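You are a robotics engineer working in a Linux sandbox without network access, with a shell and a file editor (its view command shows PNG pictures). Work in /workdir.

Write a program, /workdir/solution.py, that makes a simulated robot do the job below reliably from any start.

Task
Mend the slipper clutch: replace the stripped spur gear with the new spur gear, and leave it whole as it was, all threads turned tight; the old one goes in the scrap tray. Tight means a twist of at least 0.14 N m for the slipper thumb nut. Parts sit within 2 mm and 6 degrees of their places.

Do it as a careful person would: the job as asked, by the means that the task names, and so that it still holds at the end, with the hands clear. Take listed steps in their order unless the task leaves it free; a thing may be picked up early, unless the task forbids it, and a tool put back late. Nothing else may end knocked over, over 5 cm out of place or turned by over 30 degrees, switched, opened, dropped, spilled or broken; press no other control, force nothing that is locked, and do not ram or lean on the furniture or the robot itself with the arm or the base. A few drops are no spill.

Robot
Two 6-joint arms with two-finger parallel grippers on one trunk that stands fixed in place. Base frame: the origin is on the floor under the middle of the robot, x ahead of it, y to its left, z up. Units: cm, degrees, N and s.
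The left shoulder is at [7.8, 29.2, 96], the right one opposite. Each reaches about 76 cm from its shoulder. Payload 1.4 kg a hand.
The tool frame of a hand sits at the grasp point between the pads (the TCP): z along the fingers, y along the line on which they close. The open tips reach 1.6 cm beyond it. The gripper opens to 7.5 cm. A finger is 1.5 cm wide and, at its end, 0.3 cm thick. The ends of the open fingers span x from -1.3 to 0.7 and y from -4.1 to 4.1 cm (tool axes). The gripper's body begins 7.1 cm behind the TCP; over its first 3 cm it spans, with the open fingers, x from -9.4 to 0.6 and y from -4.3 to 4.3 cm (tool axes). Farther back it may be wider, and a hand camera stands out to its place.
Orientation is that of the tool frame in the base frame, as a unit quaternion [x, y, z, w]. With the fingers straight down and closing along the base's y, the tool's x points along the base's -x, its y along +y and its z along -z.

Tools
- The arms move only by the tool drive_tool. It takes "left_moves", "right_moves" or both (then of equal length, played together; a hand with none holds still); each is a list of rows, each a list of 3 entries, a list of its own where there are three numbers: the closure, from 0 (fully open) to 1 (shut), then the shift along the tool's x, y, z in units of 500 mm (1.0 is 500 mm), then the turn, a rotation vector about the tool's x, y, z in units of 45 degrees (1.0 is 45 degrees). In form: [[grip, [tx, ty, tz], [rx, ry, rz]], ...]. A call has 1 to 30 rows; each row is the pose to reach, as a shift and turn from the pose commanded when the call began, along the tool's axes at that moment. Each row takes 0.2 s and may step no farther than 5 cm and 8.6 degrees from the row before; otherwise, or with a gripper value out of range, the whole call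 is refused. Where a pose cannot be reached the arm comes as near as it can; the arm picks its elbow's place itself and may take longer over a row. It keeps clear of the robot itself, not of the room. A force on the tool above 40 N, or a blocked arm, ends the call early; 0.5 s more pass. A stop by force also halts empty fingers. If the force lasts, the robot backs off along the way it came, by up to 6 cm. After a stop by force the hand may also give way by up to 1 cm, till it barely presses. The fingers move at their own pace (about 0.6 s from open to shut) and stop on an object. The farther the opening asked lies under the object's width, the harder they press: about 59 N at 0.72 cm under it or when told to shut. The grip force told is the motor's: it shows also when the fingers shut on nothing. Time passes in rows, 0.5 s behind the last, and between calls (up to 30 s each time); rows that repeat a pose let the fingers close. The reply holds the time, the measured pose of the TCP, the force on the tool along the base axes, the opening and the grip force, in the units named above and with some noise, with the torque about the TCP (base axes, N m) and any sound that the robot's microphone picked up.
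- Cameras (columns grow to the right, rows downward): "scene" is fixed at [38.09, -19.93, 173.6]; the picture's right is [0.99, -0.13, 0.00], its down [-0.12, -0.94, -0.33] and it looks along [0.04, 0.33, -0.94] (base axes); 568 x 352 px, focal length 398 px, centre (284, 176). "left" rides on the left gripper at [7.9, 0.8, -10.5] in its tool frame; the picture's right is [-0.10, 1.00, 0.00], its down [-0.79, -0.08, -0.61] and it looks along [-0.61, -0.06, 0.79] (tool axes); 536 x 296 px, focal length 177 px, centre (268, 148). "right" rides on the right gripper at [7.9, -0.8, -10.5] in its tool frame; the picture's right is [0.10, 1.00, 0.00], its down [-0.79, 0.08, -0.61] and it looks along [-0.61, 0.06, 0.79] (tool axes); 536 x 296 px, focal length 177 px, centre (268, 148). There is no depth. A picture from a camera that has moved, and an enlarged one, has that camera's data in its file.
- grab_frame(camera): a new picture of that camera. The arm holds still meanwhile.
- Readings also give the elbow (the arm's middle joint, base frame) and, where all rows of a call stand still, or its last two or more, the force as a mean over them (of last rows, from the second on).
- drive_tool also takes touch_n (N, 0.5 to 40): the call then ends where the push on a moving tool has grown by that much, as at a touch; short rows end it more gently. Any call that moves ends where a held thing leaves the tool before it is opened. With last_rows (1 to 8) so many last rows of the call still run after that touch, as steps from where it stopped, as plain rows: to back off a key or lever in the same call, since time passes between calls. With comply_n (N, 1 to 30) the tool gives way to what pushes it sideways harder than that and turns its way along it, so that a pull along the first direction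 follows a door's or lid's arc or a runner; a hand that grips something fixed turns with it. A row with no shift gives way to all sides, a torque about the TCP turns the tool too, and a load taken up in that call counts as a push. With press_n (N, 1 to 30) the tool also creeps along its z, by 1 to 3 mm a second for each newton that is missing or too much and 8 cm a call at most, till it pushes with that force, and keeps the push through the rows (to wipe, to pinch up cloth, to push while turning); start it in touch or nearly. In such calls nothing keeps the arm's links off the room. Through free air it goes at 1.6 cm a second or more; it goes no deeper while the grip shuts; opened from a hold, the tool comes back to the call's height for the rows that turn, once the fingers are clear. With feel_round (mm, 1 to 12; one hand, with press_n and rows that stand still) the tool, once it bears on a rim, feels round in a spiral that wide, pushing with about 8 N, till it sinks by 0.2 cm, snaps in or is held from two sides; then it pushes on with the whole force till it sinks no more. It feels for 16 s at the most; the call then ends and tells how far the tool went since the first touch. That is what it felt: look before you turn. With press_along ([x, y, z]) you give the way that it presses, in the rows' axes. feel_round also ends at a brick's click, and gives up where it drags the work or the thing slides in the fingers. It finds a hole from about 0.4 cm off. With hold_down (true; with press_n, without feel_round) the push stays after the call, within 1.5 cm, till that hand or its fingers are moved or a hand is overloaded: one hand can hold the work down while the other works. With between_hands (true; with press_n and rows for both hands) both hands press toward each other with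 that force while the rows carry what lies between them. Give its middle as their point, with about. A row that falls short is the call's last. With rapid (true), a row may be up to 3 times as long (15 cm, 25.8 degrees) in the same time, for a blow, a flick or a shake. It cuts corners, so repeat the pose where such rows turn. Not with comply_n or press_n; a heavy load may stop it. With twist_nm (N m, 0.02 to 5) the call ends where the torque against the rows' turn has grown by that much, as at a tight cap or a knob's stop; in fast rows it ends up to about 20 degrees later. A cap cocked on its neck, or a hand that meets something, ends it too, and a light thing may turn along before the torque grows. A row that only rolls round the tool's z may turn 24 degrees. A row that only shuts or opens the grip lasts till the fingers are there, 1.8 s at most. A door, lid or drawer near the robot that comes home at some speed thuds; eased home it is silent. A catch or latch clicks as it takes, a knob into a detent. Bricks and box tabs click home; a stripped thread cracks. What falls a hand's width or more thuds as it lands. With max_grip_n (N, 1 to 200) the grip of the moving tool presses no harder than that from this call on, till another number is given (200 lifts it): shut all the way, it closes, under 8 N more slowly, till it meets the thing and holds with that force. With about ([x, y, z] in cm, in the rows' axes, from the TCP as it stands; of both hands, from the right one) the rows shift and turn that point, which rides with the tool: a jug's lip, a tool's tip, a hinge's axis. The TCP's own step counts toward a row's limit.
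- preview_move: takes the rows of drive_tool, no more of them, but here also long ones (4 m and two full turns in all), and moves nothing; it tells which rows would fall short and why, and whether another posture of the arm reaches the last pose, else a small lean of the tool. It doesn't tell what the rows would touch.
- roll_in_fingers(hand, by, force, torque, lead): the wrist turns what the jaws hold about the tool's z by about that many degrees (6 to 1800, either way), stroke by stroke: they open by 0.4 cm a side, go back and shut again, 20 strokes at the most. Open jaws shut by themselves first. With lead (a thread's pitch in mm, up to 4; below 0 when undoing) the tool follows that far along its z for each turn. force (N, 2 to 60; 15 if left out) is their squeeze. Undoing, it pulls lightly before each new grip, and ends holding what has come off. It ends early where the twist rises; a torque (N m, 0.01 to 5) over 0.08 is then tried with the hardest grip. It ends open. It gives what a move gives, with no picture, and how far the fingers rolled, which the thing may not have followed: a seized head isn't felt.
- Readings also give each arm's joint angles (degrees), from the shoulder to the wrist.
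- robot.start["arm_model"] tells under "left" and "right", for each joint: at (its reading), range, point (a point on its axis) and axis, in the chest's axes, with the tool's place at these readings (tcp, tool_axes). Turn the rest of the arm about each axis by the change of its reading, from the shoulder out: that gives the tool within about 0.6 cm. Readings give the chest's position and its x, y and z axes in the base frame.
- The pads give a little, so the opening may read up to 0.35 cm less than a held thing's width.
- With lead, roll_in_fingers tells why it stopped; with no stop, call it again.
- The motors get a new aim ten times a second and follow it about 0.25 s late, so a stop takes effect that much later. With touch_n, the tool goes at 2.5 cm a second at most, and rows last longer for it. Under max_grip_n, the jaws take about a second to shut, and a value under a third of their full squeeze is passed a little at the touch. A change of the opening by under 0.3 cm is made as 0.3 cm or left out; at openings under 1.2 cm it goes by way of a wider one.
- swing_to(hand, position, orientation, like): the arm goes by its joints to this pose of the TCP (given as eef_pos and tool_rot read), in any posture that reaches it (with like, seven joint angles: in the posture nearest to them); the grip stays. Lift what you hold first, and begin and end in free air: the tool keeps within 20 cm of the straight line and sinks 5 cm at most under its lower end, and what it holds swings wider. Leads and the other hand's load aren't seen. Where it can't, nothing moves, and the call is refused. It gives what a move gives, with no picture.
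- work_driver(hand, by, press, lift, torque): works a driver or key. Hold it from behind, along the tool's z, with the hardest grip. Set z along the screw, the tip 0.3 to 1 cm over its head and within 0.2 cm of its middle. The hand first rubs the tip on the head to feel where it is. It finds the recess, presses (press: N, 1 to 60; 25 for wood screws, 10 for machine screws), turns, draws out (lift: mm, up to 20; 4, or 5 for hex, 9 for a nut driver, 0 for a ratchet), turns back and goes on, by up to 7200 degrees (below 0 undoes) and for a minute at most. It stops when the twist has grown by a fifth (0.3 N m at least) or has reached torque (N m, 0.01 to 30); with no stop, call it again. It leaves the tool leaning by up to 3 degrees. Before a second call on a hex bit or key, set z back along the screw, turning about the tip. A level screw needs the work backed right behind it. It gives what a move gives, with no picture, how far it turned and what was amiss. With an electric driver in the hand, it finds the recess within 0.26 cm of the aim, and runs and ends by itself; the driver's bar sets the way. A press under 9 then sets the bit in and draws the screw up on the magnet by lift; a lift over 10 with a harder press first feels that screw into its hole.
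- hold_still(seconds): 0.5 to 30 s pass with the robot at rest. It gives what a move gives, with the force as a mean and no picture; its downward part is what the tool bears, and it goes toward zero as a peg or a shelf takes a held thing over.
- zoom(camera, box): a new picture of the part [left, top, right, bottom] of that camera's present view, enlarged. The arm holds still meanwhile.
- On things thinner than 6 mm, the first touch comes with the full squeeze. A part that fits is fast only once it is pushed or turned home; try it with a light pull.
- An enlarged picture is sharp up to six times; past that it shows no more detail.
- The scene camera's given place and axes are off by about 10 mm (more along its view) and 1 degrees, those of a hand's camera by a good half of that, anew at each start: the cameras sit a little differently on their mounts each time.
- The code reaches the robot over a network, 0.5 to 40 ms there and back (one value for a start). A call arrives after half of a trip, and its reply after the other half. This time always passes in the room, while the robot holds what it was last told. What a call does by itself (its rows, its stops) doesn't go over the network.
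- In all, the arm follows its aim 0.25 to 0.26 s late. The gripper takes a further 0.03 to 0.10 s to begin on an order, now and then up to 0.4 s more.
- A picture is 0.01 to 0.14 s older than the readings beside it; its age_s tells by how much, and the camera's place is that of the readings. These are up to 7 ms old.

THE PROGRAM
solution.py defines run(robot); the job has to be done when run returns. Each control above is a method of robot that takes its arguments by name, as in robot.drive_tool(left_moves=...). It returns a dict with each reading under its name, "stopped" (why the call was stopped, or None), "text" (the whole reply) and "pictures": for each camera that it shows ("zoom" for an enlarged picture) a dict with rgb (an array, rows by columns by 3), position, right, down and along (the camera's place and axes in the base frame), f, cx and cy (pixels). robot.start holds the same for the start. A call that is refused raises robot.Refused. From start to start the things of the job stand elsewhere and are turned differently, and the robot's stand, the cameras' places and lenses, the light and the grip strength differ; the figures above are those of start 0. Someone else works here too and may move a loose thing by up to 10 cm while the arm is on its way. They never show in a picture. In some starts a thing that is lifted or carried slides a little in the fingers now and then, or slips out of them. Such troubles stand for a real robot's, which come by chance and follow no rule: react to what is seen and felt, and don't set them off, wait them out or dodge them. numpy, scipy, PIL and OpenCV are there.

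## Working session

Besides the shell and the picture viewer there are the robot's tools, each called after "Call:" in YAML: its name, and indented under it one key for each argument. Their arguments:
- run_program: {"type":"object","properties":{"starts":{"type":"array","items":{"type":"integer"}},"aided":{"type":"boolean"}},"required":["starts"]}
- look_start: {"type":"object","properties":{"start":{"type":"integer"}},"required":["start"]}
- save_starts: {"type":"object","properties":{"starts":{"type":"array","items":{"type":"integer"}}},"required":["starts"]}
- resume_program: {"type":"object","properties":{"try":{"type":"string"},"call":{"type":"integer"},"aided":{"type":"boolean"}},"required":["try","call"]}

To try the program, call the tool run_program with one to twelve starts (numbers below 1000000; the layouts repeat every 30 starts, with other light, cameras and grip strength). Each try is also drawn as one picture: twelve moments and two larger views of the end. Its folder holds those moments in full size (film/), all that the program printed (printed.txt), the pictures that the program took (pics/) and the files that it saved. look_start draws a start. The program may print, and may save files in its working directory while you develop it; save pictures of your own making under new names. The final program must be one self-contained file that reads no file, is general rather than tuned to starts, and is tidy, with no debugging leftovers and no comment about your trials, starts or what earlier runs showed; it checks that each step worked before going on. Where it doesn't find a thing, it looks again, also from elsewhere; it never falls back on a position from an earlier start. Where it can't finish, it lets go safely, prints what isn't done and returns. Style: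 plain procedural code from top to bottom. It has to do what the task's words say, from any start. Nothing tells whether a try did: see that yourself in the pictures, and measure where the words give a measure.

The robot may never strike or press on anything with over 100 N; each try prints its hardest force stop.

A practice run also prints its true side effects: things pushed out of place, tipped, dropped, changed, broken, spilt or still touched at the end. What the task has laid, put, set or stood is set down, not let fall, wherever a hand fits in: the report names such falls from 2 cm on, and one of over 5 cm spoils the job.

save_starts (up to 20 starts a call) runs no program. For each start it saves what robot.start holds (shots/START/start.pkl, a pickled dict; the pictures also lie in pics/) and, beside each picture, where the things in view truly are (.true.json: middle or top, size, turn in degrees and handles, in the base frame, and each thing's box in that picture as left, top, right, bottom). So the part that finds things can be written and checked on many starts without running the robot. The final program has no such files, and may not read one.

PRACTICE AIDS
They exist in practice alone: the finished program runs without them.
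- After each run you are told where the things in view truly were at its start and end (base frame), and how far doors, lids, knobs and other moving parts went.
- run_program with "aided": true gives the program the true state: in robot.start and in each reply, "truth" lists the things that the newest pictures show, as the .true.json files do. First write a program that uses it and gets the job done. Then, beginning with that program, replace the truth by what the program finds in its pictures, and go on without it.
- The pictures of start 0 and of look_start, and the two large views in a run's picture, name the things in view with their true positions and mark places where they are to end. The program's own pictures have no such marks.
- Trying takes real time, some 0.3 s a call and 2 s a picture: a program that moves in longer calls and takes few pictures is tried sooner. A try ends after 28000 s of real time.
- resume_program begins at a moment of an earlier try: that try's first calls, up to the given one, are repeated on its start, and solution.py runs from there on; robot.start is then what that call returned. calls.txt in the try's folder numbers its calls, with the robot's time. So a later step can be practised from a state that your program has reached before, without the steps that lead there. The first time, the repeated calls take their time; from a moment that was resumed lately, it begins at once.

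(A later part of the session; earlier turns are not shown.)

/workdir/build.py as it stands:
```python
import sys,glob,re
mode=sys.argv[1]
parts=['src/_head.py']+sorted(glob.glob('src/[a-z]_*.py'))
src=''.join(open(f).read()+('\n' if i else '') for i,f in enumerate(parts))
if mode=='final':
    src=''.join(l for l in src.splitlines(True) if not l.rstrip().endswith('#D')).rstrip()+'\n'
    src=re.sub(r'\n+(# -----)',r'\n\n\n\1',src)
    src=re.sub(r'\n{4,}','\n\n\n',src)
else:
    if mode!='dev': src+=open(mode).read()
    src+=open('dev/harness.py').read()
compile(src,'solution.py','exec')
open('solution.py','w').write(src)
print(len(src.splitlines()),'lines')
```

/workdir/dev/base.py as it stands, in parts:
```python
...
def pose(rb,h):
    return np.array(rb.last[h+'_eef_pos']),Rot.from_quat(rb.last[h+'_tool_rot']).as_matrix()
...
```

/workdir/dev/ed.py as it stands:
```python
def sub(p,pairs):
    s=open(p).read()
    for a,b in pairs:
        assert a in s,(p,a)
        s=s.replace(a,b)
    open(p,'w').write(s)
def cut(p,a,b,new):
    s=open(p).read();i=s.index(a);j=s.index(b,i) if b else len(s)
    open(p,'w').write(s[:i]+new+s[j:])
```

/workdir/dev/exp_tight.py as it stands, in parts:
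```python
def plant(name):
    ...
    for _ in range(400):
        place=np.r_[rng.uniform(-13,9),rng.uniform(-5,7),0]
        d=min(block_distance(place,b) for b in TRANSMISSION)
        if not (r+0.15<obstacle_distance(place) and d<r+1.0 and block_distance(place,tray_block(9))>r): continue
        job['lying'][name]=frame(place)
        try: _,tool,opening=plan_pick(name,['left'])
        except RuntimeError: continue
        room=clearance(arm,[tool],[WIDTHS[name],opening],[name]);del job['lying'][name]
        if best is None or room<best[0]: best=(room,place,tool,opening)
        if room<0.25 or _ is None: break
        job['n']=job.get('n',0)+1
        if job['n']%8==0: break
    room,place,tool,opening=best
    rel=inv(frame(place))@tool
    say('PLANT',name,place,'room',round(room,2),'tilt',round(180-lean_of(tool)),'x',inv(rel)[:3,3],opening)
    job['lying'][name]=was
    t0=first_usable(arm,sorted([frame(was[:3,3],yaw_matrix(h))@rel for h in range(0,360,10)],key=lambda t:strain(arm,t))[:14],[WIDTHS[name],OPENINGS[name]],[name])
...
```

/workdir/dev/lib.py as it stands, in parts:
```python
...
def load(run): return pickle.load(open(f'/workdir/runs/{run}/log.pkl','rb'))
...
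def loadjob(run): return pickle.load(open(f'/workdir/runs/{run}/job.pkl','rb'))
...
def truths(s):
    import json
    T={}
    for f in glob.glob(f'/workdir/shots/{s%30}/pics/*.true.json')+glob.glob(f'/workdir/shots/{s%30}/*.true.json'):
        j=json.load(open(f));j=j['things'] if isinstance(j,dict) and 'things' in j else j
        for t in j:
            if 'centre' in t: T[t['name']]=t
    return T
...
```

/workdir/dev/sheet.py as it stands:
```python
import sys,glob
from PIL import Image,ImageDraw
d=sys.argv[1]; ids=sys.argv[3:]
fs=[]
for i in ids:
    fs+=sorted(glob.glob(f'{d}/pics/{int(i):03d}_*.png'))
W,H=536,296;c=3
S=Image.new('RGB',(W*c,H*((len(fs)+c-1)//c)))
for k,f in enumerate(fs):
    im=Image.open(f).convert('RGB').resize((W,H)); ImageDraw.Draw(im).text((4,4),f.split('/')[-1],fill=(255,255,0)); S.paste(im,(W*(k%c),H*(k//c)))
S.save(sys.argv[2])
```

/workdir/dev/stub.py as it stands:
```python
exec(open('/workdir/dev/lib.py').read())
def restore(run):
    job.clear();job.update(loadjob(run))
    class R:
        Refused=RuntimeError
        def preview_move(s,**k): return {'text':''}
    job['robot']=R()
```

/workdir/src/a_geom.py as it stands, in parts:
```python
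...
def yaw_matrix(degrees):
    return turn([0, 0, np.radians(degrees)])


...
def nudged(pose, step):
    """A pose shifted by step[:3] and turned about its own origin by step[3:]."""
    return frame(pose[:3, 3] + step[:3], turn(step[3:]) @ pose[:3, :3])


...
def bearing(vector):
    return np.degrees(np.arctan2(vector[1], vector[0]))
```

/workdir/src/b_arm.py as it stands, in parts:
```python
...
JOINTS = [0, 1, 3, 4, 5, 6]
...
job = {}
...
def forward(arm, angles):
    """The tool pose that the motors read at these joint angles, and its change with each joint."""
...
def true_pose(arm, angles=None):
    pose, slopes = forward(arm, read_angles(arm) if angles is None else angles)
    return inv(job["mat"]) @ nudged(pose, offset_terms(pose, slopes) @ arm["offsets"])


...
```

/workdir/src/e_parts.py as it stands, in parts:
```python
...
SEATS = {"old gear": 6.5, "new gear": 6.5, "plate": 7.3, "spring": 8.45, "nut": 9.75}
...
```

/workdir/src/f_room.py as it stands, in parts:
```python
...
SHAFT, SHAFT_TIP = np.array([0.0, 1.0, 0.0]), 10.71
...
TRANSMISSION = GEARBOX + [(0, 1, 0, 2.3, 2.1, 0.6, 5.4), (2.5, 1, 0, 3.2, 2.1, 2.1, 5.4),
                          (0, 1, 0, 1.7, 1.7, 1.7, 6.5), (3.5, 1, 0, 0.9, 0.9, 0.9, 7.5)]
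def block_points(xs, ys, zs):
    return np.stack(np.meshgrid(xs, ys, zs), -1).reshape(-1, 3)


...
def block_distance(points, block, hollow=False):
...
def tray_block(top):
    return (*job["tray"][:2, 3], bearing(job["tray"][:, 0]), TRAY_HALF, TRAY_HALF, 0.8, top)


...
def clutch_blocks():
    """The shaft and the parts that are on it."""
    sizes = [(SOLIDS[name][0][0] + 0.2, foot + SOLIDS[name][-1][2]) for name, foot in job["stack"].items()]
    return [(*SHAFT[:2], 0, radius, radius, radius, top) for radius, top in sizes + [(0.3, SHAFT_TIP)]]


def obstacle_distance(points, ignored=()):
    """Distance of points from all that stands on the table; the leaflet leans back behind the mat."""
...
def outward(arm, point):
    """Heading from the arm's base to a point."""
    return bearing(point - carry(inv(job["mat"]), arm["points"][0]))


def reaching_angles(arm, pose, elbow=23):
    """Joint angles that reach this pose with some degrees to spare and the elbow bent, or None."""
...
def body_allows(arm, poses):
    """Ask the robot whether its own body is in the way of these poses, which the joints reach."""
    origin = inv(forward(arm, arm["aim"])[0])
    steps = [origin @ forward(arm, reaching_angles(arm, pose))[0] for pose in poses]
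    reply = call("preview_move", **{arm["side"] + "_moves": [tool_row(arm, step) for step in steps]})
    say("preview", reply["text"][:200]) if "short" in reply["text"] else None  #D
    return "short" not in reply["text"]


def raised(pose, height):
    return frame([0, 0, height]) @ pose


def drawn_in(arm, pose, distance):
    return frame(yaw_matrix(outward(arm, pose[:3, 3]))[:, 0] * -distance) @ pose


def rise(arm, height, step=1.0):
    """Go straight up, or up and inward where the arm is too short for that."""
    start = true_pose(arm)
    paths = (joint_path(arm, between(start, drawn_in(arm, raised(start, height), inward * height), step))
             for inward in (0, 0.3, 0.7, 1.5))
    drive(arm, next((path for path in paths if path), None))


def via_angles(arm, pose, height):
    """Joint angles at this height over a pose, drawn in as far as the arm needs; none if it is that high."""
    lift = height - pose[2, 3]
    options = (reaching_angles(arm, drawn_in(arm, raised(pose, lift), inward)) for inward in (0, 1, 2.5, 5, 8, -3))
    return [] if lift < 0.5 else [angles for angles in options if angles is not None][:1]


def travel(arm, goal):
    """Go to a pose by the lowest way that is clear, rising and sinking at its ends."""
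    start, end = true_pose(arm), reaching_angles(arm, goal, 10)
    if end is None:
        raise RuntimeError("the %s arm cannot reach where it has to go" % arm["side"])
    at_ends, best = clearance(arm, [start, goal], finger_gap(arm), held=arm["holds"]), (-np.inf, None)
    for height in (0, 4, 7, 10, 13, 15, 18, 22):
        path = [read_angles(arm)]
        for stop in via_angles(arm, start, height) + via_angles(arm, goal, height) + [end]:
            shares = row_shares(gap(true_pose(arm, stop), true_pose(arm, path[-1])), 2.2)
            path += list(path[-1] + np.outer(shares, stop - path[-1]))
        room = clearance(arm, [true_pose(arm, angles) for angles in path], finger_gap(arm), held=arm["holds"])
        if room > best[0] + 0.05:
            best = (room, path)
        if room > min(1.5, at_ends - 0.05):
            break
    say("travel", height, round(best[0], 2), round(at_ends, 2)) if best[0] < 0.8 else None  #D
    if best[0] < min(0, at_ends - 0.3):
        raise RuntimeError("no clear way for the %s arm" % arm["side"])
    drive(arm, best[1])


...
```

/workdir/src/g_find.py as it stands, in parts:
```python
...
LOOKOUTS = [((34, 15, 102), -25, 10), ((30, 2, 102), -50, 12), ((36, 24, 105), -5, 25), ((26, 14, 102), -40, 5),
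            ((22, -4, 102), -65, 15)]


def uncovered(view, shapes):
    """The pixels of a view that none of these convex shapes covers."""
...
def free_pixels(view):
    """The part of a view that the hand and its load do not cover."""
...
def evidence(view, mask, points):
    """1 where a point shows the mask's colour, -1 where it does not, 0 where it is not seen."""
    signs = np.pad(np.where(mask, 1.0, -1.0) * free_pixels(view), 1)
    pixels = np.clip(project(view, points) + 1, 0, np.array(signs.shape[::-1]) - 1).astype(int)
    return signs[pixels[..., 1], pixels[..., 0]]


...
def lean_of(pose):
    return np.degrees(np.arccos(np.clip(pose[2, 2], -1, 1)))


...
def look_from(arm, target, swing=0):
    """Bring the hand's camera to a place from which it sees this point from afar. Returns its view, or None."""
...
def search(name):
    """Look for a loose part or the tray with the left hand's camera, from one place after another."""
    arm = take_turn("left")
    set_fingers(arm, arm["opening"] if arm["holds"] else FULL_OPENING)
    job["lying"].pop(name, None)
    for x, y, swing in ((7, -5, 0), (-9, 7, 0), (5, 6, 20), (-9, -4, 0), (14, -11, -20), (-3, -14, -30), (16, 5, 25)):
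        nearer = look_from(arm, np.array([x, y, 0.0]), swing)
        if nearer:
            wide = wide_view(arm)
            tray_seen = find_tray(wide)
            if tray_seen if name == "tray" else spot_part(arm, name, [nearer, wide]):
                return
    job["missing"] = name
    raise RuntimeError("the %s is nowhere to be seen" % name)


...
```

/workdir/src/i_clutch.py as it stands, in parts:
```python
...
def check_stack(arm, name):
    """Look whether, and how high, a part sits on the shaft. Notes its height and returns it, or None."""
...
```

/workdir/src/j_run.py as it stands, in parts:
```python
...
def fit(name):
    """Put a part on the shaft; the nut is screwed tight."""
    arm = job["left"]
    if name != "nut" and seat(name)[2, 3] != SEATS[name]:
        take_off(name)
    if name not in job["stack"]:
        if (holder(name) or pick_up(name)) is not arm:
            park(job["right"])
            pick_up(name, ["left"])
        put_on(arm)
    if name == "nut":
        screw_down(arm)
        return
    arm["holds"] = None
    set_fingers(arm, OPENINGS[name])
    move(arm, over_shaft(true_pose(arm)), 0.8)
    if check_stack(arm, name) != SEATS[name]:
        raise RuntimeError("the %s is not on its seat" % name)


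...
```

```bash
cd /workdir && for s in 307 303 310 305 304 300; do echo == $s; grep "PLANT\|PICK [psn][lpu]" runs/049_start$s/notes.txt | cut -c1-150 | sed 's/t=[0-9.]* //'; done; grep -n "put on the new gear" -A45 runs/049_start300/notes.txt | grep -v "locate\|reset\|line \| tray" | cut -c1-230
```

```text
== 307
[241] PLANT plate [5.879 4.588 0.   ] room -0.12 tilt 25 x [ 0.597 -0.     2.238] 2.62
[264] PLANTED <plate [6.36, 4.81, 0.6] y-25 t0>
[382] PICK plate left room 0.38 tilt 25 [0.597 0.    2.238] 2.62
[434] PLANT spring [-8.057  4.992  0.   ] room 0.35 tilt 15 x [0.431 0.    2.088] 1.94
[458] PLANTED <spring [-7.85, 4.88, 0.6] y19 t0>
[468] PICK spring left room 0.22 tilt 15 [0.431 0.    2.088] 1.94
[508] PLANT nut [-0.448  4.946  0.   ] room 0.19 tilt 5 x [0.32  0.    1.831] 2.9
[535] PLANTED <nut [-0.28, 4.95, 0.5] y70 t0>
[651] PICK nut left room 0.0 tilt 5 [-0.02   0.     1.831] 2.9
[682] PICK nut left room 3.68 tilt 15 [0.087 0.    1.924] 3.6
== 303
[229] PLANT plate [-5.53   6.591  0.   ] room 0.47 tilt 5 x [ 0.044 -0.     2.1  ] 3.1
[250] PLANTED <plate [-5.44, 6.43, 0.6] y-34 t0>
[263] PICK plate left room 0.55 tilt 5 [ 0.044 -0.     2.1  ] 3.1
[277] PICK plate left room 1.74 tilt 15 [0.157 0.    2.185] 3.1
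[314] PLANT spring [ 6.666 -0.092  0.   ] room 0.07 tilt 5 x [0.035 0.    2.001] 1.94
[335] PLANTED 
[370] PICK spring left room 0.01 tilt 5 [ 0.035 -0.     2.001] 1.94
[415] PLANT nut [7.365 0.944 0.   ] room -0.1 tilt 5 x [ 0.02  -0.     1.831] 2.9
[437] PLANTED <nut [7.28, 0.92, 0.5] y-6 t0>
[472] PICK nut left room 0.02 tilt 5 [-0.02   0.     1.831] 2.9
== 310
[312] PLANT plate [-2.302  6.283  0.   ] room 0.49 tilt 5 x [0.044 0.    2.1  ] 3.1
[333] PLANTED <plate [-2.4, 6.22, 0.6] y52 t0>
[342] PICK plate left room 0.58 tilt 5 [0.044 0.    2.1  ] 3.1
[385] PLANT spring [6.229 3.426 0.   ] room -0.06 tilt 15 x [0.431 0.    2.088] 1.94
[409] PLANTED 
[516] PICK spring left room 0.17 tilt 15 [0.431 0.    2.088] 1.94
[613] PLANT nut [-8.343  5.208  0.   ] room 0.31 tilt 15 x [0.087 0.    1.924] 2.9
[634] PLANTED <nut [-8.27, 5.16, 0.5] y114 t0>
[649] PICK nut left room 0.48 tilt 15 [ 0.387 -0.     1.924] 2.9
== 305
[245] PLANT plate [5.982 5.001 0.   ] room 0.32 tilt 25 x [ 0.597 -0.     2.238] 2.62
[269] PLANTED <plate [6.08, 4.95, 0.6] y-3 t0>
[388] PICK plate left room 0.36 tilt 25 [ 0.597 -0.     2.238] 2.62
[412] PICK plate left room 1.78 tilt 25 [0.297 0.    2.238] 3.1
[455] PLANT spring [-9.697  2.744  0.   ] room -0.12 tilt 33 x [0.069 0.    2.168] 1.94
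[470] PLANTED <spring [-9.55, 2.9, 3.0] y-143 t5>
[484] PICK spring left room 1.8 tilt 15 [0.131 0.    2.088] 2.8
[529] PLANT nut [-0.936  5.107  0.   ] room 0.23 tilt 5 x [0.32  0.    1.831] 2.9
[552] PLANTED <nut [-0.42, 5.09, 0.5] y35 t0>
[568] PICK nut left room 0.32 tilt 5 [0.32  0.    1.831] 2.9
== 304
[226] PLANT plate [6.847 3.306 0.   ] room 0.14 tilt 15 x [0.157 0.    2.185] 2.62
[248] PLANTED <plate [6.93, 3.25, 0.6] y-34 t0>
[379] PICK plate left room 0.14 tilt 15 [0.157 0.    2.185] 2.62
[426] PLANT spring [4.531 3.798 0.   ] room -0.14 tilt 5 x [ 0.335 -0.     2.001] 1.94
[450] PLANTED <spring [4.74, 3.18, 0.6] y113 t90>
== 300
[243] PLANT plate [6.276 4.002 0.   ] room 0.46 tilt 5 x [-0.044 -0.     2.1  ] 3.1
[268] PLANTED <plate [6.51, 4.1, 0.6] y50 t0>
[391] PICK plate left room 0.49 tilt 5 [-0.044  0.     2.1  ] 2.62
96:[180] t=313.7 ===== put on the new gear
98-[182] t=315.2 PICK new gear left room 3.82 tilt 15 [0.076 0.    1.885] 6.7
100-[186] t=320.5 loose new gear [ 12.482 -10.763   0.432] 51.7 0.17 <new gear [15.13, -7.78, 0.4] y-96 t0>
101-[186] t=320.5 SETBACK the new gear is not where it was <new gear [15.13, -7.78, 0.4] y-96 t0>
107-[194] t=327.1 loose new gear [15.112 -7.859  0.   ] 0.0 0.99 <new gear [15.13, -7.78, 0.4] y-96 t0>
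109-[196] t=329.0 PICK new gear left room 1.3 tilt 25 [0.166 0.    1.957] 6.7
111-[200] t=333.3 loose new gear [15.001 -7.921 -0.001] 0.0 0.99 <new gear [15.13, -7.78, 0.4] y-96 t0>
112-[202] t=337.1 approach 0 [0.123 0.038 0.01 ]
113-[203] t=338.4 closed new gear 5.18 <new gear [15.13, -7.78, 0.4] y-96 t0>
115-[205] t=338.4 grip fit [0.085 0.057 0.001] 0.9719626168224299
116-[207] t=340.3 hold new gear [-0.067  0.     1.964] slid 0.003 tipped 0.2 0.95 [14.891 -7.658  2.697] <new gear [14.92, -7.85, 3.0] y-96 t1>
118-[212] t=343.4 hold new gear [-0.067  0.     1.964] slid 0.003 tipped 0.3 0.93 [ 0.049  0.815 13.302] <new gear [0.14, 0.85, 13.7] y-108 t0>
119-[212] t=343.4 on shaft shaft [-0.009  0.996  0.   ] 0.6 <shaft [0.07, 1.06, 6.1] y-44 t0>
126-[220] t=349.6 hold new gear [-0.067  0.     1.964] slid 0.005 tipped 0.4 0.92 [-0.04   0.977 10.211] <new gear [0.0, 0.99, 10.6] y-109 t1>
127-[220] t=349.6 plunge [-0.031 -0.019 -0.499] [ 0.  -0.1  0.6] <new gear [0.0, 0.99, 10.6] y-109 t1>
128-[222] t=353.5 seated new gear [0.116 0.931 6.569] <new gear [0.07, 1.06, 6.9] y-108 t0> <trans [-2.4, 0.99, 5.3] y-45 t0>
130-[226] t=357.4 on shaft shaft [-0.029  0.98   0.   ] 0.77 <shaft [0.07, 1.06, 6.1] y-44 t0>
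131-[226] t=357.4 on shaft new gear [0.006 1.    6.5  ] 0.9 <new gear [0.07, 1.06, 6.9] y-108 t0>
132-[226] t=357.4 height new gear 0.04 0.01
133-[226] t=357.4 ===== plant
```

```bash
cd /workdir && awk '/PICK plate/{f=1} f' runs/049_start300/notes.txt | head -50 | grep -v "locate\|reset\|line \| tray" | cut -c1-210 | head -24; echo; grep -n "put on the new gear" -A60 runs/049_start310/notes.txt | grep  "seated\|SETB\|height\|plunge\|unjam\|closed\|approach" | cut -c1-210|head -14; grep "seated\|pull\|unjam" runs/049_start310/notes.txt | cut -c1-200 | tail -6
```

```text
[391] t=515.2 PICK plate left room 0.49 tilt 5 [-0.044  0.     2.1  ] 2.62
[392] t=520.1 travel 0 0.71 0.72
[397] t=533.1 approach 0 [0.136 0.031 0.044]
[398] t=534.0 closed plate 1.65 <plate [6.51, 4.1, 0.6] y50 t1>
[400] t=534.0 grip fit [-0.022  0.068  0.   ] 0.5195530726256983
[402] t=536.8 hold plate [-0.225  0.     2.022] slid 0.014 tipped 1.1 0.75 [6.444 4.329 3.289] <plate [6.51, 4.1, 3.8] y50 t0>
[403] t=536.8 preview left hand would fall short: row 1 (row 1: joint 4 at its end (1 is at the shoulder); short by 8.7 cm and 82.0 degrees; another posture of the arm reaches the last pose)
[404] t=536.8 preview left hand would fall short: row 1 (row 1: joint 4 at its end (1 is at the shoulder); short by 9.2 cm and 95.0 degrees; another posture of the arm reaches the last pose)
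[405] t=536.8 preview left hand would fall short: row 1 (row 1: joint 4 at its end (1 is at the shoulder); short by 9.5 cm and 105.0 degrees; another posture of the arm reaches the last pose)
[406] t=536.8 preview left hand would fall short: row 1 (row 1: joint 4 at its end (1 is at the shoulder); short by 9.5 cm and 114.0 degrees; another posture of the arm reaches the last pose)
[407] t=536.8 preview left hand would fall short: row 1 (row 1: joint 4 at its end (1 is at the shoulder); short by 9.6 cm and 125.0 degrees; another posture of the arm reaches the last pose)
[408] t=536.8 travel 22 0.37 0.6
[412] t=542.5 hold plate [-0.225  0.     2.022] slid 0.011 tipped 0.5 0.79 [ 0.088  1.052 13.468] <plate [0.07, 1.06, 14.1] y20 t0>
[412] t=542.5 on shaft new gear [-0.28   1.176  6.5  ] 0.51 <new gear [-0.21, 1.06, 7.5] y-116 t5>
[424] t=554.0 hold plate [-0.225  0.     2.022] slid 0.01 tipped 1.2 0.81 [-0.214  1.244 11.245] <plate [-0.21, 1.2, 11.9] y19 t1>
[424] t=554.0 plunge [0.065 0.068 0.535] [-9.1  3.1  2.7] <plate [-0.21, 1.2, 11.9] y19 t1>
[427] t=559.7 hold plate [-0.225  0.     2.022] slid 0.007 tipped 1.5 0.77 [-0.456  1.187 10.108] <plate [-0.35, 1.2, 10.7] y19 t2>
[427] t=559.7 plunge [-0.176  0.011 -0.602] [-4.5  1.8  0. ] <plate [-0.35, 1.2, 10.7] y19 t2>
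[431] t=569.9 unjam [-0.467  0.824  8.   ] <plate [-0.35, 0.92, 8.6] y19 t1>
[434] t=577.1 unjam [-0.383  0.812  7.946] <plate [-0.35, 0.92, 8.6] y19 t1>
[436] t=579.5 seated plate [-0.457  0.913  8.096] <plate [-0.35, 0.92, 8.6] y19 t1> <trans [-2.55, 0.99, 5.8] y-48 t4>
[440] t=582.6 on shaft new gear [-0.276  1.204  6.5  ] 0.4 <new gear [-0.21, 1.06, 7.5] y-120 t5>
[440] t=582.6 on shaft plate [-0.234  1.314  7.3  ] 0.52 <plate [-0.28, 1.13, 8.5] y14 t5>
[440] t=582.6 height plate 0.27 0.04

105-[192] t=323.3 approach 0 [ 0.169 -0.004 -0.105]
106-[193] t=324.5 closed new gear 5.12 <new gear [11.74, -14.57, -0.2] y-80 t22>
127-[218] t=347.4 plunge [-0.108 -0.02  -0.582] [-1.8  0.4  0.1] <new gear [-0.07, 1.06, 10.5] y-45 t1>
128-[220] t=351.4 seated new gear [0.067 0.982 6.551] <new gear [0.07, 1.06, 6.9] y-46 t0> <trans [-2.4, 0.99, 5.3] y-45 t0>
132-[224] t=354.6 height new gear 0.29 0.02
133-[224] t=354.6 SETBACK the new gear is not on its seat <new gear [0.07, 1.06, 6.9] y-46 t0>
139-[231] t=359.8 height new gear -0.27 0.03
140-[233] t=364.8 approach 0 [0.054 0.068 0.098]
141-[234] t=365.9 closed new gear 5.23 <new gear [-0.0, 0.99, 6.9] y-46 t0>
[369] t=509.0 seated plate [0.051 1.129 7.335] <plate [-0.0, 0.99, 7.9] y12 t1> <trans [-2.4, 0.99, 5.3] y-45 t0>
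[551] t=746.1 unjam [0.049 1.069 9.196] <spring [0.07, 1.06, 9.8] y-20 t0>
[554] t=753.3 unjam [0.058 1.045 9.204] <spring [0.07, 1.06, 9.8] y-20 t1>
[556] t=755.8 seated spring [0.103 0.943 9.273] <spring [0.07, 1.06, 9.9] y-20 t1> <trans [-2.4, 0.99, 5.3] y-45 t0>
[599] t=797.2 seated spring [0.012 0.931 8.454] <spring [-0.0, 0.99, 9.2] y-16 t0> <trans [-2.4, 0.99, 5.3] y-45 t0>
[681] t=895.5 seated nut [-0.011  0.845 10.451] <nut [-0.0, 0.99, 10.9] y9 t0> <trans [-2.4, 0.99, 5.3] y-45 t0>
```

```bash
cd /workdir && cat > /tmp/t.py <<'E'
exec(open('/workdir/dev/stub.py').read())
run='049_start300';restore(run);L=load(run);arm=job['left']
for i in list(range(392,412)):
    n,k,r=L[i]
    if n=='drive_tool':
        job['readings'].update(r);p=true_pose(arm)
        print(i,r['t'],len(k['left_moves']),np.round(r['left_joint angles']),p[:3,3].round(1),round(bearing(p[:,1])-90),round(180-lean_of(p)),r['left_wrist_force'],r['stopped'],[x for x in r if 'reach' in x])
for side,path,aims,end,st in job['moves']:
    if norm(np.degrees(end)-np.array(L[409][2]['left_joint angles'])[JOINTS])<1.5 and len(path)>10:
        for a in path[::3]:
            p=true_pose(arm,a);print(np.degrees(a).round(),p[:3,3].round(1),round(bearing(p[:,1])-90),round(180-lean_of(p)))
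E
python3 /tmp/t.py; python3 dev/sheet.py runs/049_start300 /tmp/s.png $(grep -n "" runs/049_start300/calls.txt | awk -F'[: ]' '$2>=399 && $2<=412 {print $2}' >/dev/null; echo) ; sed -n '400,412p' runs/049_start300/calls.txt | tr '\n' ';'
```

```text
392 520.1 1 [ -1.  -8.   0. 114.  55.  80. -33.] [-19.5   4.8  20.2] 12 21 [1.7, -0.5, 0.3] None []
393 526.8 30 [16. 61.  0. 42. 75. 86. 52.] [4.7 5.  8.4] 82 6 [7.8, -2.0, 1.5] None []
394 529.7 12 [18. 70.  0. 32. 78. 87. 61.] [6.7 4.1 5.3] 90 5 [-6.5, 1.0, -0.3] None []
396 532.3 10 [18. 70.  0. 39. 72. 86. 62.] [6.5 3.8 2. ] 90 5 [1.9, 0.4, 2.9] None []
397 533.1 1 [18. 70.  0. 39. 72. 86. 62.] [6.5 4.  2. ] 90 5 [3.0, -1.8, 1.6] None []
398 534.0 1 [18. 70.  0. 40. 71. 86. 62.] [6.5 3.9 2. ] 90 5 [-4.6, 2.0, 0.0] None []
401 536.8 11 [17. 69.  0. 34. 78. 86. 62.] [6.5 4.1 5.3] -270 5 [0.2, -0.1, -1.7] None []
409 542.5 22 [20. 50.  0. 48. 85. 88. 34.] [ 0.   0.8 15.5] 60 5 [-5.6, 1.9, -1.0] None []
[17. 69. 35. 77. 86. 62.] [6.5 4.1 5.3] -270 5
[17. 60. 41. 79. 86. 61.] [4.9 3.5 9.5] -270 5
[17. 50. 50. 81. 86. 61.] [ 2.3  2.3 14.4] -270 5
[18. 49. 51. 82. 87. 55.] [ 1.5  1.7 15.1] 84 5
[19. 49. 50. 83. 87. 43.] [ 0.6  1.1 15.2] 71 5
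[20. 49. 49. 85. 88. 34.] [ 0.   0.8 15.3] 60 5
400 534.1 s zoom;401 536.8 s drive_tool;402 536.9 s zoom;403 537.0 s preview_move;404 537.0 s preview_move;405 537.0 s preview_move;406 537.1 s preview_move;407 537.2 s preview_move;408 537.2 s preview_move;409 542.5 s drive_tool;410 542.5 s zoom;411 542.6 s zoom;412 542.6 s zoom;Traceback (most recent call last):
    fh = fp.fileno()
         ^^^^^^^^^
AttributeError: '_idat' object has no attribute 'fileno'

During handling of the above exception, another exception occurred:

Traceback (most recent call last):
  File "/workdir/dev/sheet.py", line 11, in <module>
    S.save(sys.argv[2])
    ~~~~~~^^^^^^^^^^^^^
ValueError: cannot write empty image
```

```bash
cd /workdir && cat > /tmp/e.py <<'E'
exec(open('/workdir/dev/ed.py').read())
s=open('src/f_room.py').read()
a=s.index('def drawn_in'); b=s.index('def rise')
s=s[:a]+'''def drawn_in(arm, pose, distance, lean=0):
    """A tool pose shifted toward the arm's base, and with its wrist leaning that way by some degrees."""
    ahead, left, _ = yaw_matrix(outward(arm, pose[:3, 3])).T
    return nudged(pose, np.r_[-distance * ahead, -np.radians(lean) * left])


'''+s[b:]
a=s.index('def via_angles'); b=s.index('def travel')
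s=s[:a]+'''def via_angles(arm, pose, height):
    """Joint angles at this height over a pose, leaning or drawn in as far as the arm needs; none if it is that high."""
    lift, spare = height - pose[2, 3], np.clip(lean_of(pose) - 145, 0, 24)
    eases = [(0, 0), (0, spare / 3), (0, spare * 2 / 3)] + [(inward, spare) for inward in (0, 1, 2.5, 5, 8)] + [(-3, 0)]
    options = (reaching_angles(arm, drawn_in(arm, raised(pose, lift), *ease), bend)
               for bend in (32, 23) for ease in eases[:4 if bend > 23 else None])
    return [] if lift < 0.5 else [angles for angles in options if angles is not None][:1]


'''+s[b:]
open('src/f_room.py','w').write(s)
sub('src/f_room.py',[('''    origin = inv(forward(arm, arm["aim"])[0])
    steps = [origin @ forward(arm, reaching_angles(arm, pose))[0] for pose in poses]
''','''    origin, stops = inv(forward(arm, arm["aim"])[0]), [reaching_angles(arm, pose) for pose in poses]
    steps = [origin @ forward(arm, angles)[0] for angles in [*np.linspace(arm["aim"], stops[0], 6)[1:], *stops[1:]]]
''')])
sub('src/j_run.py',[('''    if check_stack(arm, name) != SEATS[name]:
''','''    if check_stack(arm, name) != SEATS[name]:
        job["missing"] = name
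''')])
E
python3 /tmp/e.py; cat > dev/t_cover.py <<'E'
exec(open('/workdir/dev/stub.py').read())
import re
runs={}
for f in sorted(glob.glob('runs/04*/job.pkl')+glob.glob('runs/03*/job.pkl')):
    r=f.split('/')[1];J=loadjob(r)
    if 'tray' in J and abs(bearing(J['mat'][:,0])+45)<8 and 'start222' not in r and not r.startswith('046'):
        s=int(re.search(r'start(\d+)',r).group(1));runs[tuple(truths(s)['repair board']['centre'][:2])]=r
print(runs.keys())
CUR=[(7, -5, 0), (-9, 7, 0), (5, 6, 20), (-9, -4, 0), (14, -11, -20), (-3, -14, -30), (16, 5, 25)]
CAND=[(x,y,s) for x,y in ((0,5),(6,4),(7,0),(-4,7),(3,8),(10,3)) for s in (-90,-70,-50,-30,45,60,75,90)]
def travel(arm,pose): job['at']=pose
def locate(arm):
    v=dict(arm['lens'],pose=job['at']@arm['eye'],tool=job['at'],opening=7.5,load=None);return v
out={}
for key,r in runs.items():
    restore(r);job['lying']={};job['sidestep']=0;job['shaft']=SHAFT;arm=job['left'];job['stack']={}
    P=block_points(np.arange(-14,12,.5),np.arange(-6,12,.5),[0]);d=obstacle_distance(P)
    P=P[(d>0.9)&(block_distance(P,tray_block(9))>.9)];job['stack']={'new gear':6.5,'plate':7.3}
    M=[]
    for x,y,s in CUR+CAND:
        v=look_from(arm,np.array([x,y,0.]),s)
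        if v is None: M.append(np.zeros(len(P),bool));continue
        ok=np.ones(len(P),bool);free=free_pixels(v);Q=P+[0,0,.6]
        ok&=evidence(v,free,Q)>0
        eye=v['pose'][:3,3];sight=Q[:,None]+np.linspace(0.02,0.45,30)[:,None]*(eye-Q)[:,None]
        ok&=np.min([block_distance(sight,b).min(1) for b in TRANSMISSION+clutch_blocks()+[tray_block(2.4)]],0)>0.25
        M.append(ok)
    out[key]=np.array(M)
n=len(CUR);have={k:M[:n].any(0) for k,M in out.items()}
area=lambda h:[float((~x).sum()*.25) for x in h.values()]
print('unseen',area(have))
for it in range(4):
    gain=[sum((~have[k]&M[n+j]).sum() for k,M in out.items()) for j in range(len(CAND))]
    j=int(np.argmax(gain));have={k:have[k]|M[n+j] for k,M in out.items()};print(CAND[j],area(have))
E
time python3 dev/t_cover.py
```

```text
dict_keys([(51.4, 19.6), (40.8, 1.9), (47.9, 9.0), (37.3, 12.5), (47.9, 16.1), (44.3, 5.4), (51.4, 12.5), (40.8, 16.1), (44.3, 12.5), (44.3, -1.6), (44.3, 19.6), (40.8, 9.0)])
unseen [20.25, 6.25, 14.5, 10.5, 17.75, 5.5, 16.5, 9.5, 13.0, 8.25, 15.0, 10.25]
(3, 8, -30) [1.25, 0.75, 0.75, 0.5, 0.75, 0.75, 1.0, 0.5, 0.75, 0.5, 0.75, 0.25]
(7, 0, -50) [0.0, 0.0, 0.25, 0.0, 0.25, 0.0, 0.0, 0.0, 0.0, 0.5, 0.0, 0.0]
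(6, 4, 45) [0.0, 0.0, 0.0, 0.0, 0.0, 0.0, 0.0, 0.0, 0.0, 0.0, 0.0, 0.0]
(0, 5, -90) [0.0, 0.0, 0.0, 0.0, 0.0, 0.0, 0.0, 0.0, 0.0, 0.0, 0.0, 0.0]
real	0m54.814s
user	0m43.831s
sys	0m0.416s
```

```bash
cd /workdir && cat > /tmp/e.py <<'E'
exec(open('/workdir/dev/ed.py').read())
sub('src/g_find.py',[('''    for x, y, swing in ((7, -5, 0), (-9, 7, 0), (5, 6, 20), (-9, -4, 0), (14, -11, -20), (-3, -14, -30), (16, 5, 25)):
''','''    for x, y, swing in SEARCH_PLACES:
'''),('''            ((22, -4, 102), -65, 15)]
''','''            ((22, -4, 102), -65, 15)]
SEARCH_PLACES = [(7, -5, 0), (-9, 7, 0), (3, 8, -30), (5, 6, 20), (-9, -4, 0), (7, 0, -50), (14, -11, -20),
                 (-3, -14, -30), (16, 5, 25)]
''')])
sub('dev/exp_tight.py',[("        if best is None or room<best[0]:","        if room<0.02: continue\n        if best is None or room<best[0]:")])
E
python3 /tmp/e.py; python3 build.py dev/exp_tight.py
```

```text
2081 lines
```

Call:
run_program:
  starts: [307,310,305,304,300,301]
  aided: true

```text
start 307: the program ran to its end; ended at 991 s after 596 calls; force stops 0; side effects: none; picture: runs/050_start307/film.png
truly, at the start (base frame, cm): new spur gear middle [41.9, 14.2, 77.0], turned 113.0 degrees; outer slipper plate middle [52.1, 20.3, 84.5], turned -45.0 degrees; slipper thumb nut middle [52.1, 20.3, 86.9], turned -45.0 degrees; stripped spur gear middle [52.1, 20.3, 83.5], turned -45.0 degrees; scrap tray top [64.1, 11.1, 77.0], turned -45.0 degrees; transmission middle [50.4, 22.0, 81.9], turned -45.0 degrees; repair board middle [51.4, 19.6, 76.2], turned -45.0 degrees; scrap tray middle [64.1, 11.1, 77.8], turned -45.0 degrees
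truly, at the end (base frame, cm): new spur gear middle [52.2, 20.3, 83.5], turned 142.0 degrees; outer slipper plate middle [52.2, 20.3, 84.5], turned -178.0 degrees; slipper spring middle [52.2, 20.3, 85.7], turned -28.0 degrees; slipper thumb nut middle [52.1, 20.3, 86.9], turned -24.0 degrees; stripped spur gear middle [64.4, 11.0, 77.4], turned -5.0 degrees; scrap tray top [64.1, 11.1, 77.0], turned -45.0 degrees; transmission middle [50.4, 22.0, 81.9], turned -45.0 degrees; repair board middle [51.4, 19.6, 76.2], turned -45.0 degrees
Setback: the plate does not go on the shaft as it is held
Setback: the spring is not where it was
Setback: the nut is not where it was
Setback: the nut does not go on the shaft as it is held
The nut holds against a twist of 0.30 N m.

start 310: the program ran to its end; ended at 970 s after 584 calls; force stops 0; side effects: none; picture: runs/050_start310/film.png
truly, at the start (base frame, cm): new spur gear middle [42.3, -13.2, 76.4], turned -80.0 degrees; outer slipper plate middle [45.0, 6.2, 84.5], turned -45.0 degrees; slipper thumb nut middle [45.0, 6.2, 86.9], turned -45.0 degrees; stripped spur gear middle [45.0, 6.2, 83.5], turned -45.0 degrees; scrap tray top [57.1, -3.0, 77.0], turned -45.0 degrees; transmission middle [43.3, 7.9, 81.9], turned -45.0 degrees; repair board middle [44.3, 5.4, 76.2], turned -45.0 degrees; scrap tray middle [57.1, -3.0, 77.8], turned -45.0 degrees; slipper leaflet middle [69.3, 28.2, 88.3], turned -40.0 degrees
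truly, at the end (base frame, cm): new spur gear middle [45.1, 6.2, 83.5], turned -8.0 degrees; outer slipper plate middle [45.1, 6.2, 84.5], turned -46.0 degrees; slipper spring middle [45.1, 6.2, 85.7], turned -132.0 degrees; slipper thumb nut middle [45.1, 6.2, 86.9], turned -94.0 degrees; stripped spur gear middle [56.1, -2.6, 77.4], turned -72.0 degrees; scrap tray top [57.1, -3.0, 77.0], turned -45.0 degrees; transmission middle [43.3, 7.9, 81.9], turned -45.0 degrees; repair board middle [44.3, 5.5, 76.2], turned -45.0 degrees; slipper leaflet middle [69.3, 28.2, 88.3], turned -40.0 degrees
Setback: the fingers missed the plate
The nut holds against a twist of 0.30 N m.

start 305: the program ran to its end; ended at 998 s after 591 calls; force stops 0; side effects: none; picture: runs/050_start305/film.png
truly, at the start (base frame, cm): new spur gear middle [46.8, 1.7, 77.0], turned 116.0 degrees; outer slipper plate middle [52.1, 13.2, 84.5], turned -45.0 degrees; slipper thumb nut middle [52.1, 13.2, 86.9], turned -45.0 degrees; stripped spur gear middle [52.1, 13.2, 83.5], turned -45.0 degrees; scrap tray top [64.1, 4.0, 77.0], turned -45.0 degrees; transmission middle [50.4, 14.9, 81.9], turned -45.0 degrees; repair board middle [51.4, 12.5, 76.2], turned -45.0 degrees; scrap tray middle [64.1, 4.0, 77.8], turned -45.0 degrees
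truly, at the end (base frame, cm): new spur gear middle [52.1, 13.2, 83.5], turned 121.0 degrees; outer slipper plate middle [52.1, 13.2, 84.5], turned -67.0 degrees; slipper spring middle [52.2, 13.3, 85.7], turned 69.0 degrees; slipper thumb nut middle [52.1, 13.2, 86.9], turned -79.0 degrees; stripped spur gear middle [63.6, 4.0, 77.4], turned -26.0 degrees; scrap tray top [64.1, 4.0, 77.0], turned -45.0 degrees; transmission middle [50.4, 14.9, 81.9], turned -45.0 degrees; repair board middle [51.4, 12.5, 76.2], turned -45.0 degrees
Setback: the plate is not where it was
Setback: the spring is not where it was
Setback: the nut is not where it was
Setback: the nut does not go on the shaft as it is held
The nut holds against a twist of 0.29 N m.

start 304: the program ran to its end; ended at 958 s after 591 calls; force stops 0; side effects: none; picture: runs/050_start304/film.png
truly, at the start (base frame, cm): new spur gear middle [56.6, 21.8, 77.0], turned 108.0 degrees; outer slipper plate middle [48.6, 16.8, 84.5], turned -45.0 degrees; slipper thumb nut middle [48.6, 16.8, 86.9], turned -45.0 degrees; stripped spur gear middle [48.6, 16.8, 83.5], turned -45.0 degrees; scrap tray top [60.6, 7.6, 77.0], turned -45.0 degrees; transmission middle [46.9, 18.5, 81.9], turned -45.0 degrees; repair board middle [47.9, 16.1, 76.2], turned -45.0 degrees; slipper leaflet middle [68.9, 37.4, 88.3], turned -42.0 degrees; scrap tray middle [60.6, 7.6, 77.8], turned -45.0 degrees
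truly, at the end (base frame, cm): new spur gear middle [48.5, 16.8, 83.5], turned 124.0 degrees; outer slipper plate middle [48.5, 16.8, 84.5], turned -52.0 degrees; slipper spring middle [48.5, 16.8, 85.7], turned 30.0 degrees; slipper thumb nut middle [48.6, 16.8, 86.9], turned -105.0 degrees; stripped spur gear middle [60.2, 7.6, 77.4], turned -33.0 degrees; scrap tray top [60.6, 7.5, 77.0], turned -45.0 degrees; transmission middle [46.9, 18.5, 81.9], turned -45.0 degrees; repair board middle [47.9, 16.0, 76.2], turned -45.0 degrees
Setback: the plate is not where it was
Setback: the spring is not where it was
Setback: the nut is not where it was
The nut holds against a twist of 0.27 N m.

start 300: the program ran to its end; ended at 495 s after 342 calls; force stops 0; side effects: none; picture: runs/050_start300/film.png
truly, at the start (base frame, cm): new spur gear middle [44.3, -4.8, 77.0], turned -91.0 degrees; outer slipper plate middle [45.0, 13.2, 84.5], turned -45.0 degrees; slipper thumb nut middle [45.0, 13.2, 86.9], turned -45.0 degrees; stripped spur gear middle [45.0, 13.2, 83.5], turned -45.0 degrees; scrap tray top [57.1, 4.0, 77.0], turned -45.0 degrees; transmission middle [43.3, 14.9, 81.9], turned -45.0 degrees; repair board middle [44.3, 12.5, 76.2], turned -45.0 degrees; scrap tray middle [57.1, 4.0, 77.8], turned -45.0 degrees; slipper leaflet middle [65.8, 34.5, 88.3], turned -56.0 degrees
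truly, at the end (base frame, cm): new spur gear middle [44.1, 12.1, 84.4], turned -74.0 degrees; outer slipper plate middle [47.9, 21.6, 77.2], turned -13.0 degrees; slipper spring middle [35.1, 11.1, 77.2], turned -45.0 degrees; slipper thumb nut middle [43.8, 25.9, 77.1], turned -2.0 degrees; stripped spur gear middle [57.2, 4.0, 77.4], turned -25.0 degrees; scrap tray top [57.1, 4.0, 77.0], turned -45.0 degrees; transmission middle [42.9, 14.1, 82.7], turned -52.0 degrees; repair board middle [44.3, 12.5, 76.2], turned -45.0 degrees
Setback: the shaft is not where it was
Setback: the shaft is not where it was
Setback: the shaft is not where it was
Setback: the shaft is not where it was
Setback: the shaft is not where it was
Setback: the shaft is not where it was
Setback: the shaft is not where it was
Not done: put the outer plate back; plant; put the spring back; plant; screw the thumb nut tight

start 301: the program ran to its end; ended at 935 s after 548 calls; force stops 0; side effects: none; picture: runs/050_start301/film.png
truly, at the start (base frame, cm): new spur gear middle [52.2, -5.0, 77.0], turned 128.0 degrees; outer slipper plate middle [48.6, 9.7, 84.5], turned -45.0 degrees; slipper thumb nut middle [48.6, 9.7, 86.9], turned -45.0 degrees; stripped spur gear middle [48.6, 9.7, 83.5], turned -45.0 degrees; scrap tray top [60.6, 0.5, 77.0], turned -45.0 degrees; transmission middle [46.9, 11.4, 81.9], turned -45.0 degrees; repair board middle [47.9, 9.0, 76.2], turned -45.0 degrees; scrap tray middle [60.6, 0.5, 77.8], turned -45.0 degrees; slipper leaflet middle [68.5, 27.7, 88.3], turned -54.0 degrees
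truly, at the end (base frame, cm): new spur gear middle [48.6, 9.7, 83.5], turned 83.0 degrees; outer slipper plate middle [48.6, 9.7, 84.5], turned 30.0 degrees; slipper spring middle [48.6, 9.8, 85.7], turned -50.0 degrees; slipper thumb nut middle [48.5, 9.7, 86.9], turned -68.0 degrees; stripped spur gear middle [60.1, 0.6, 77.4], turned -84.0 degrees; scrap tray top [60.6, 0.4, 77.0], turned -45.0 degrees; transmission middle [46.8, 11.4, 81.9], turned -45.0 degrees; repair board middle [47.9, 9.0, 76.2], turned -45.0 degrees
Setback: the spring is not where it was
Setback: the nut is not where it was
The nut holds against a twist of 0.28 N m.
```

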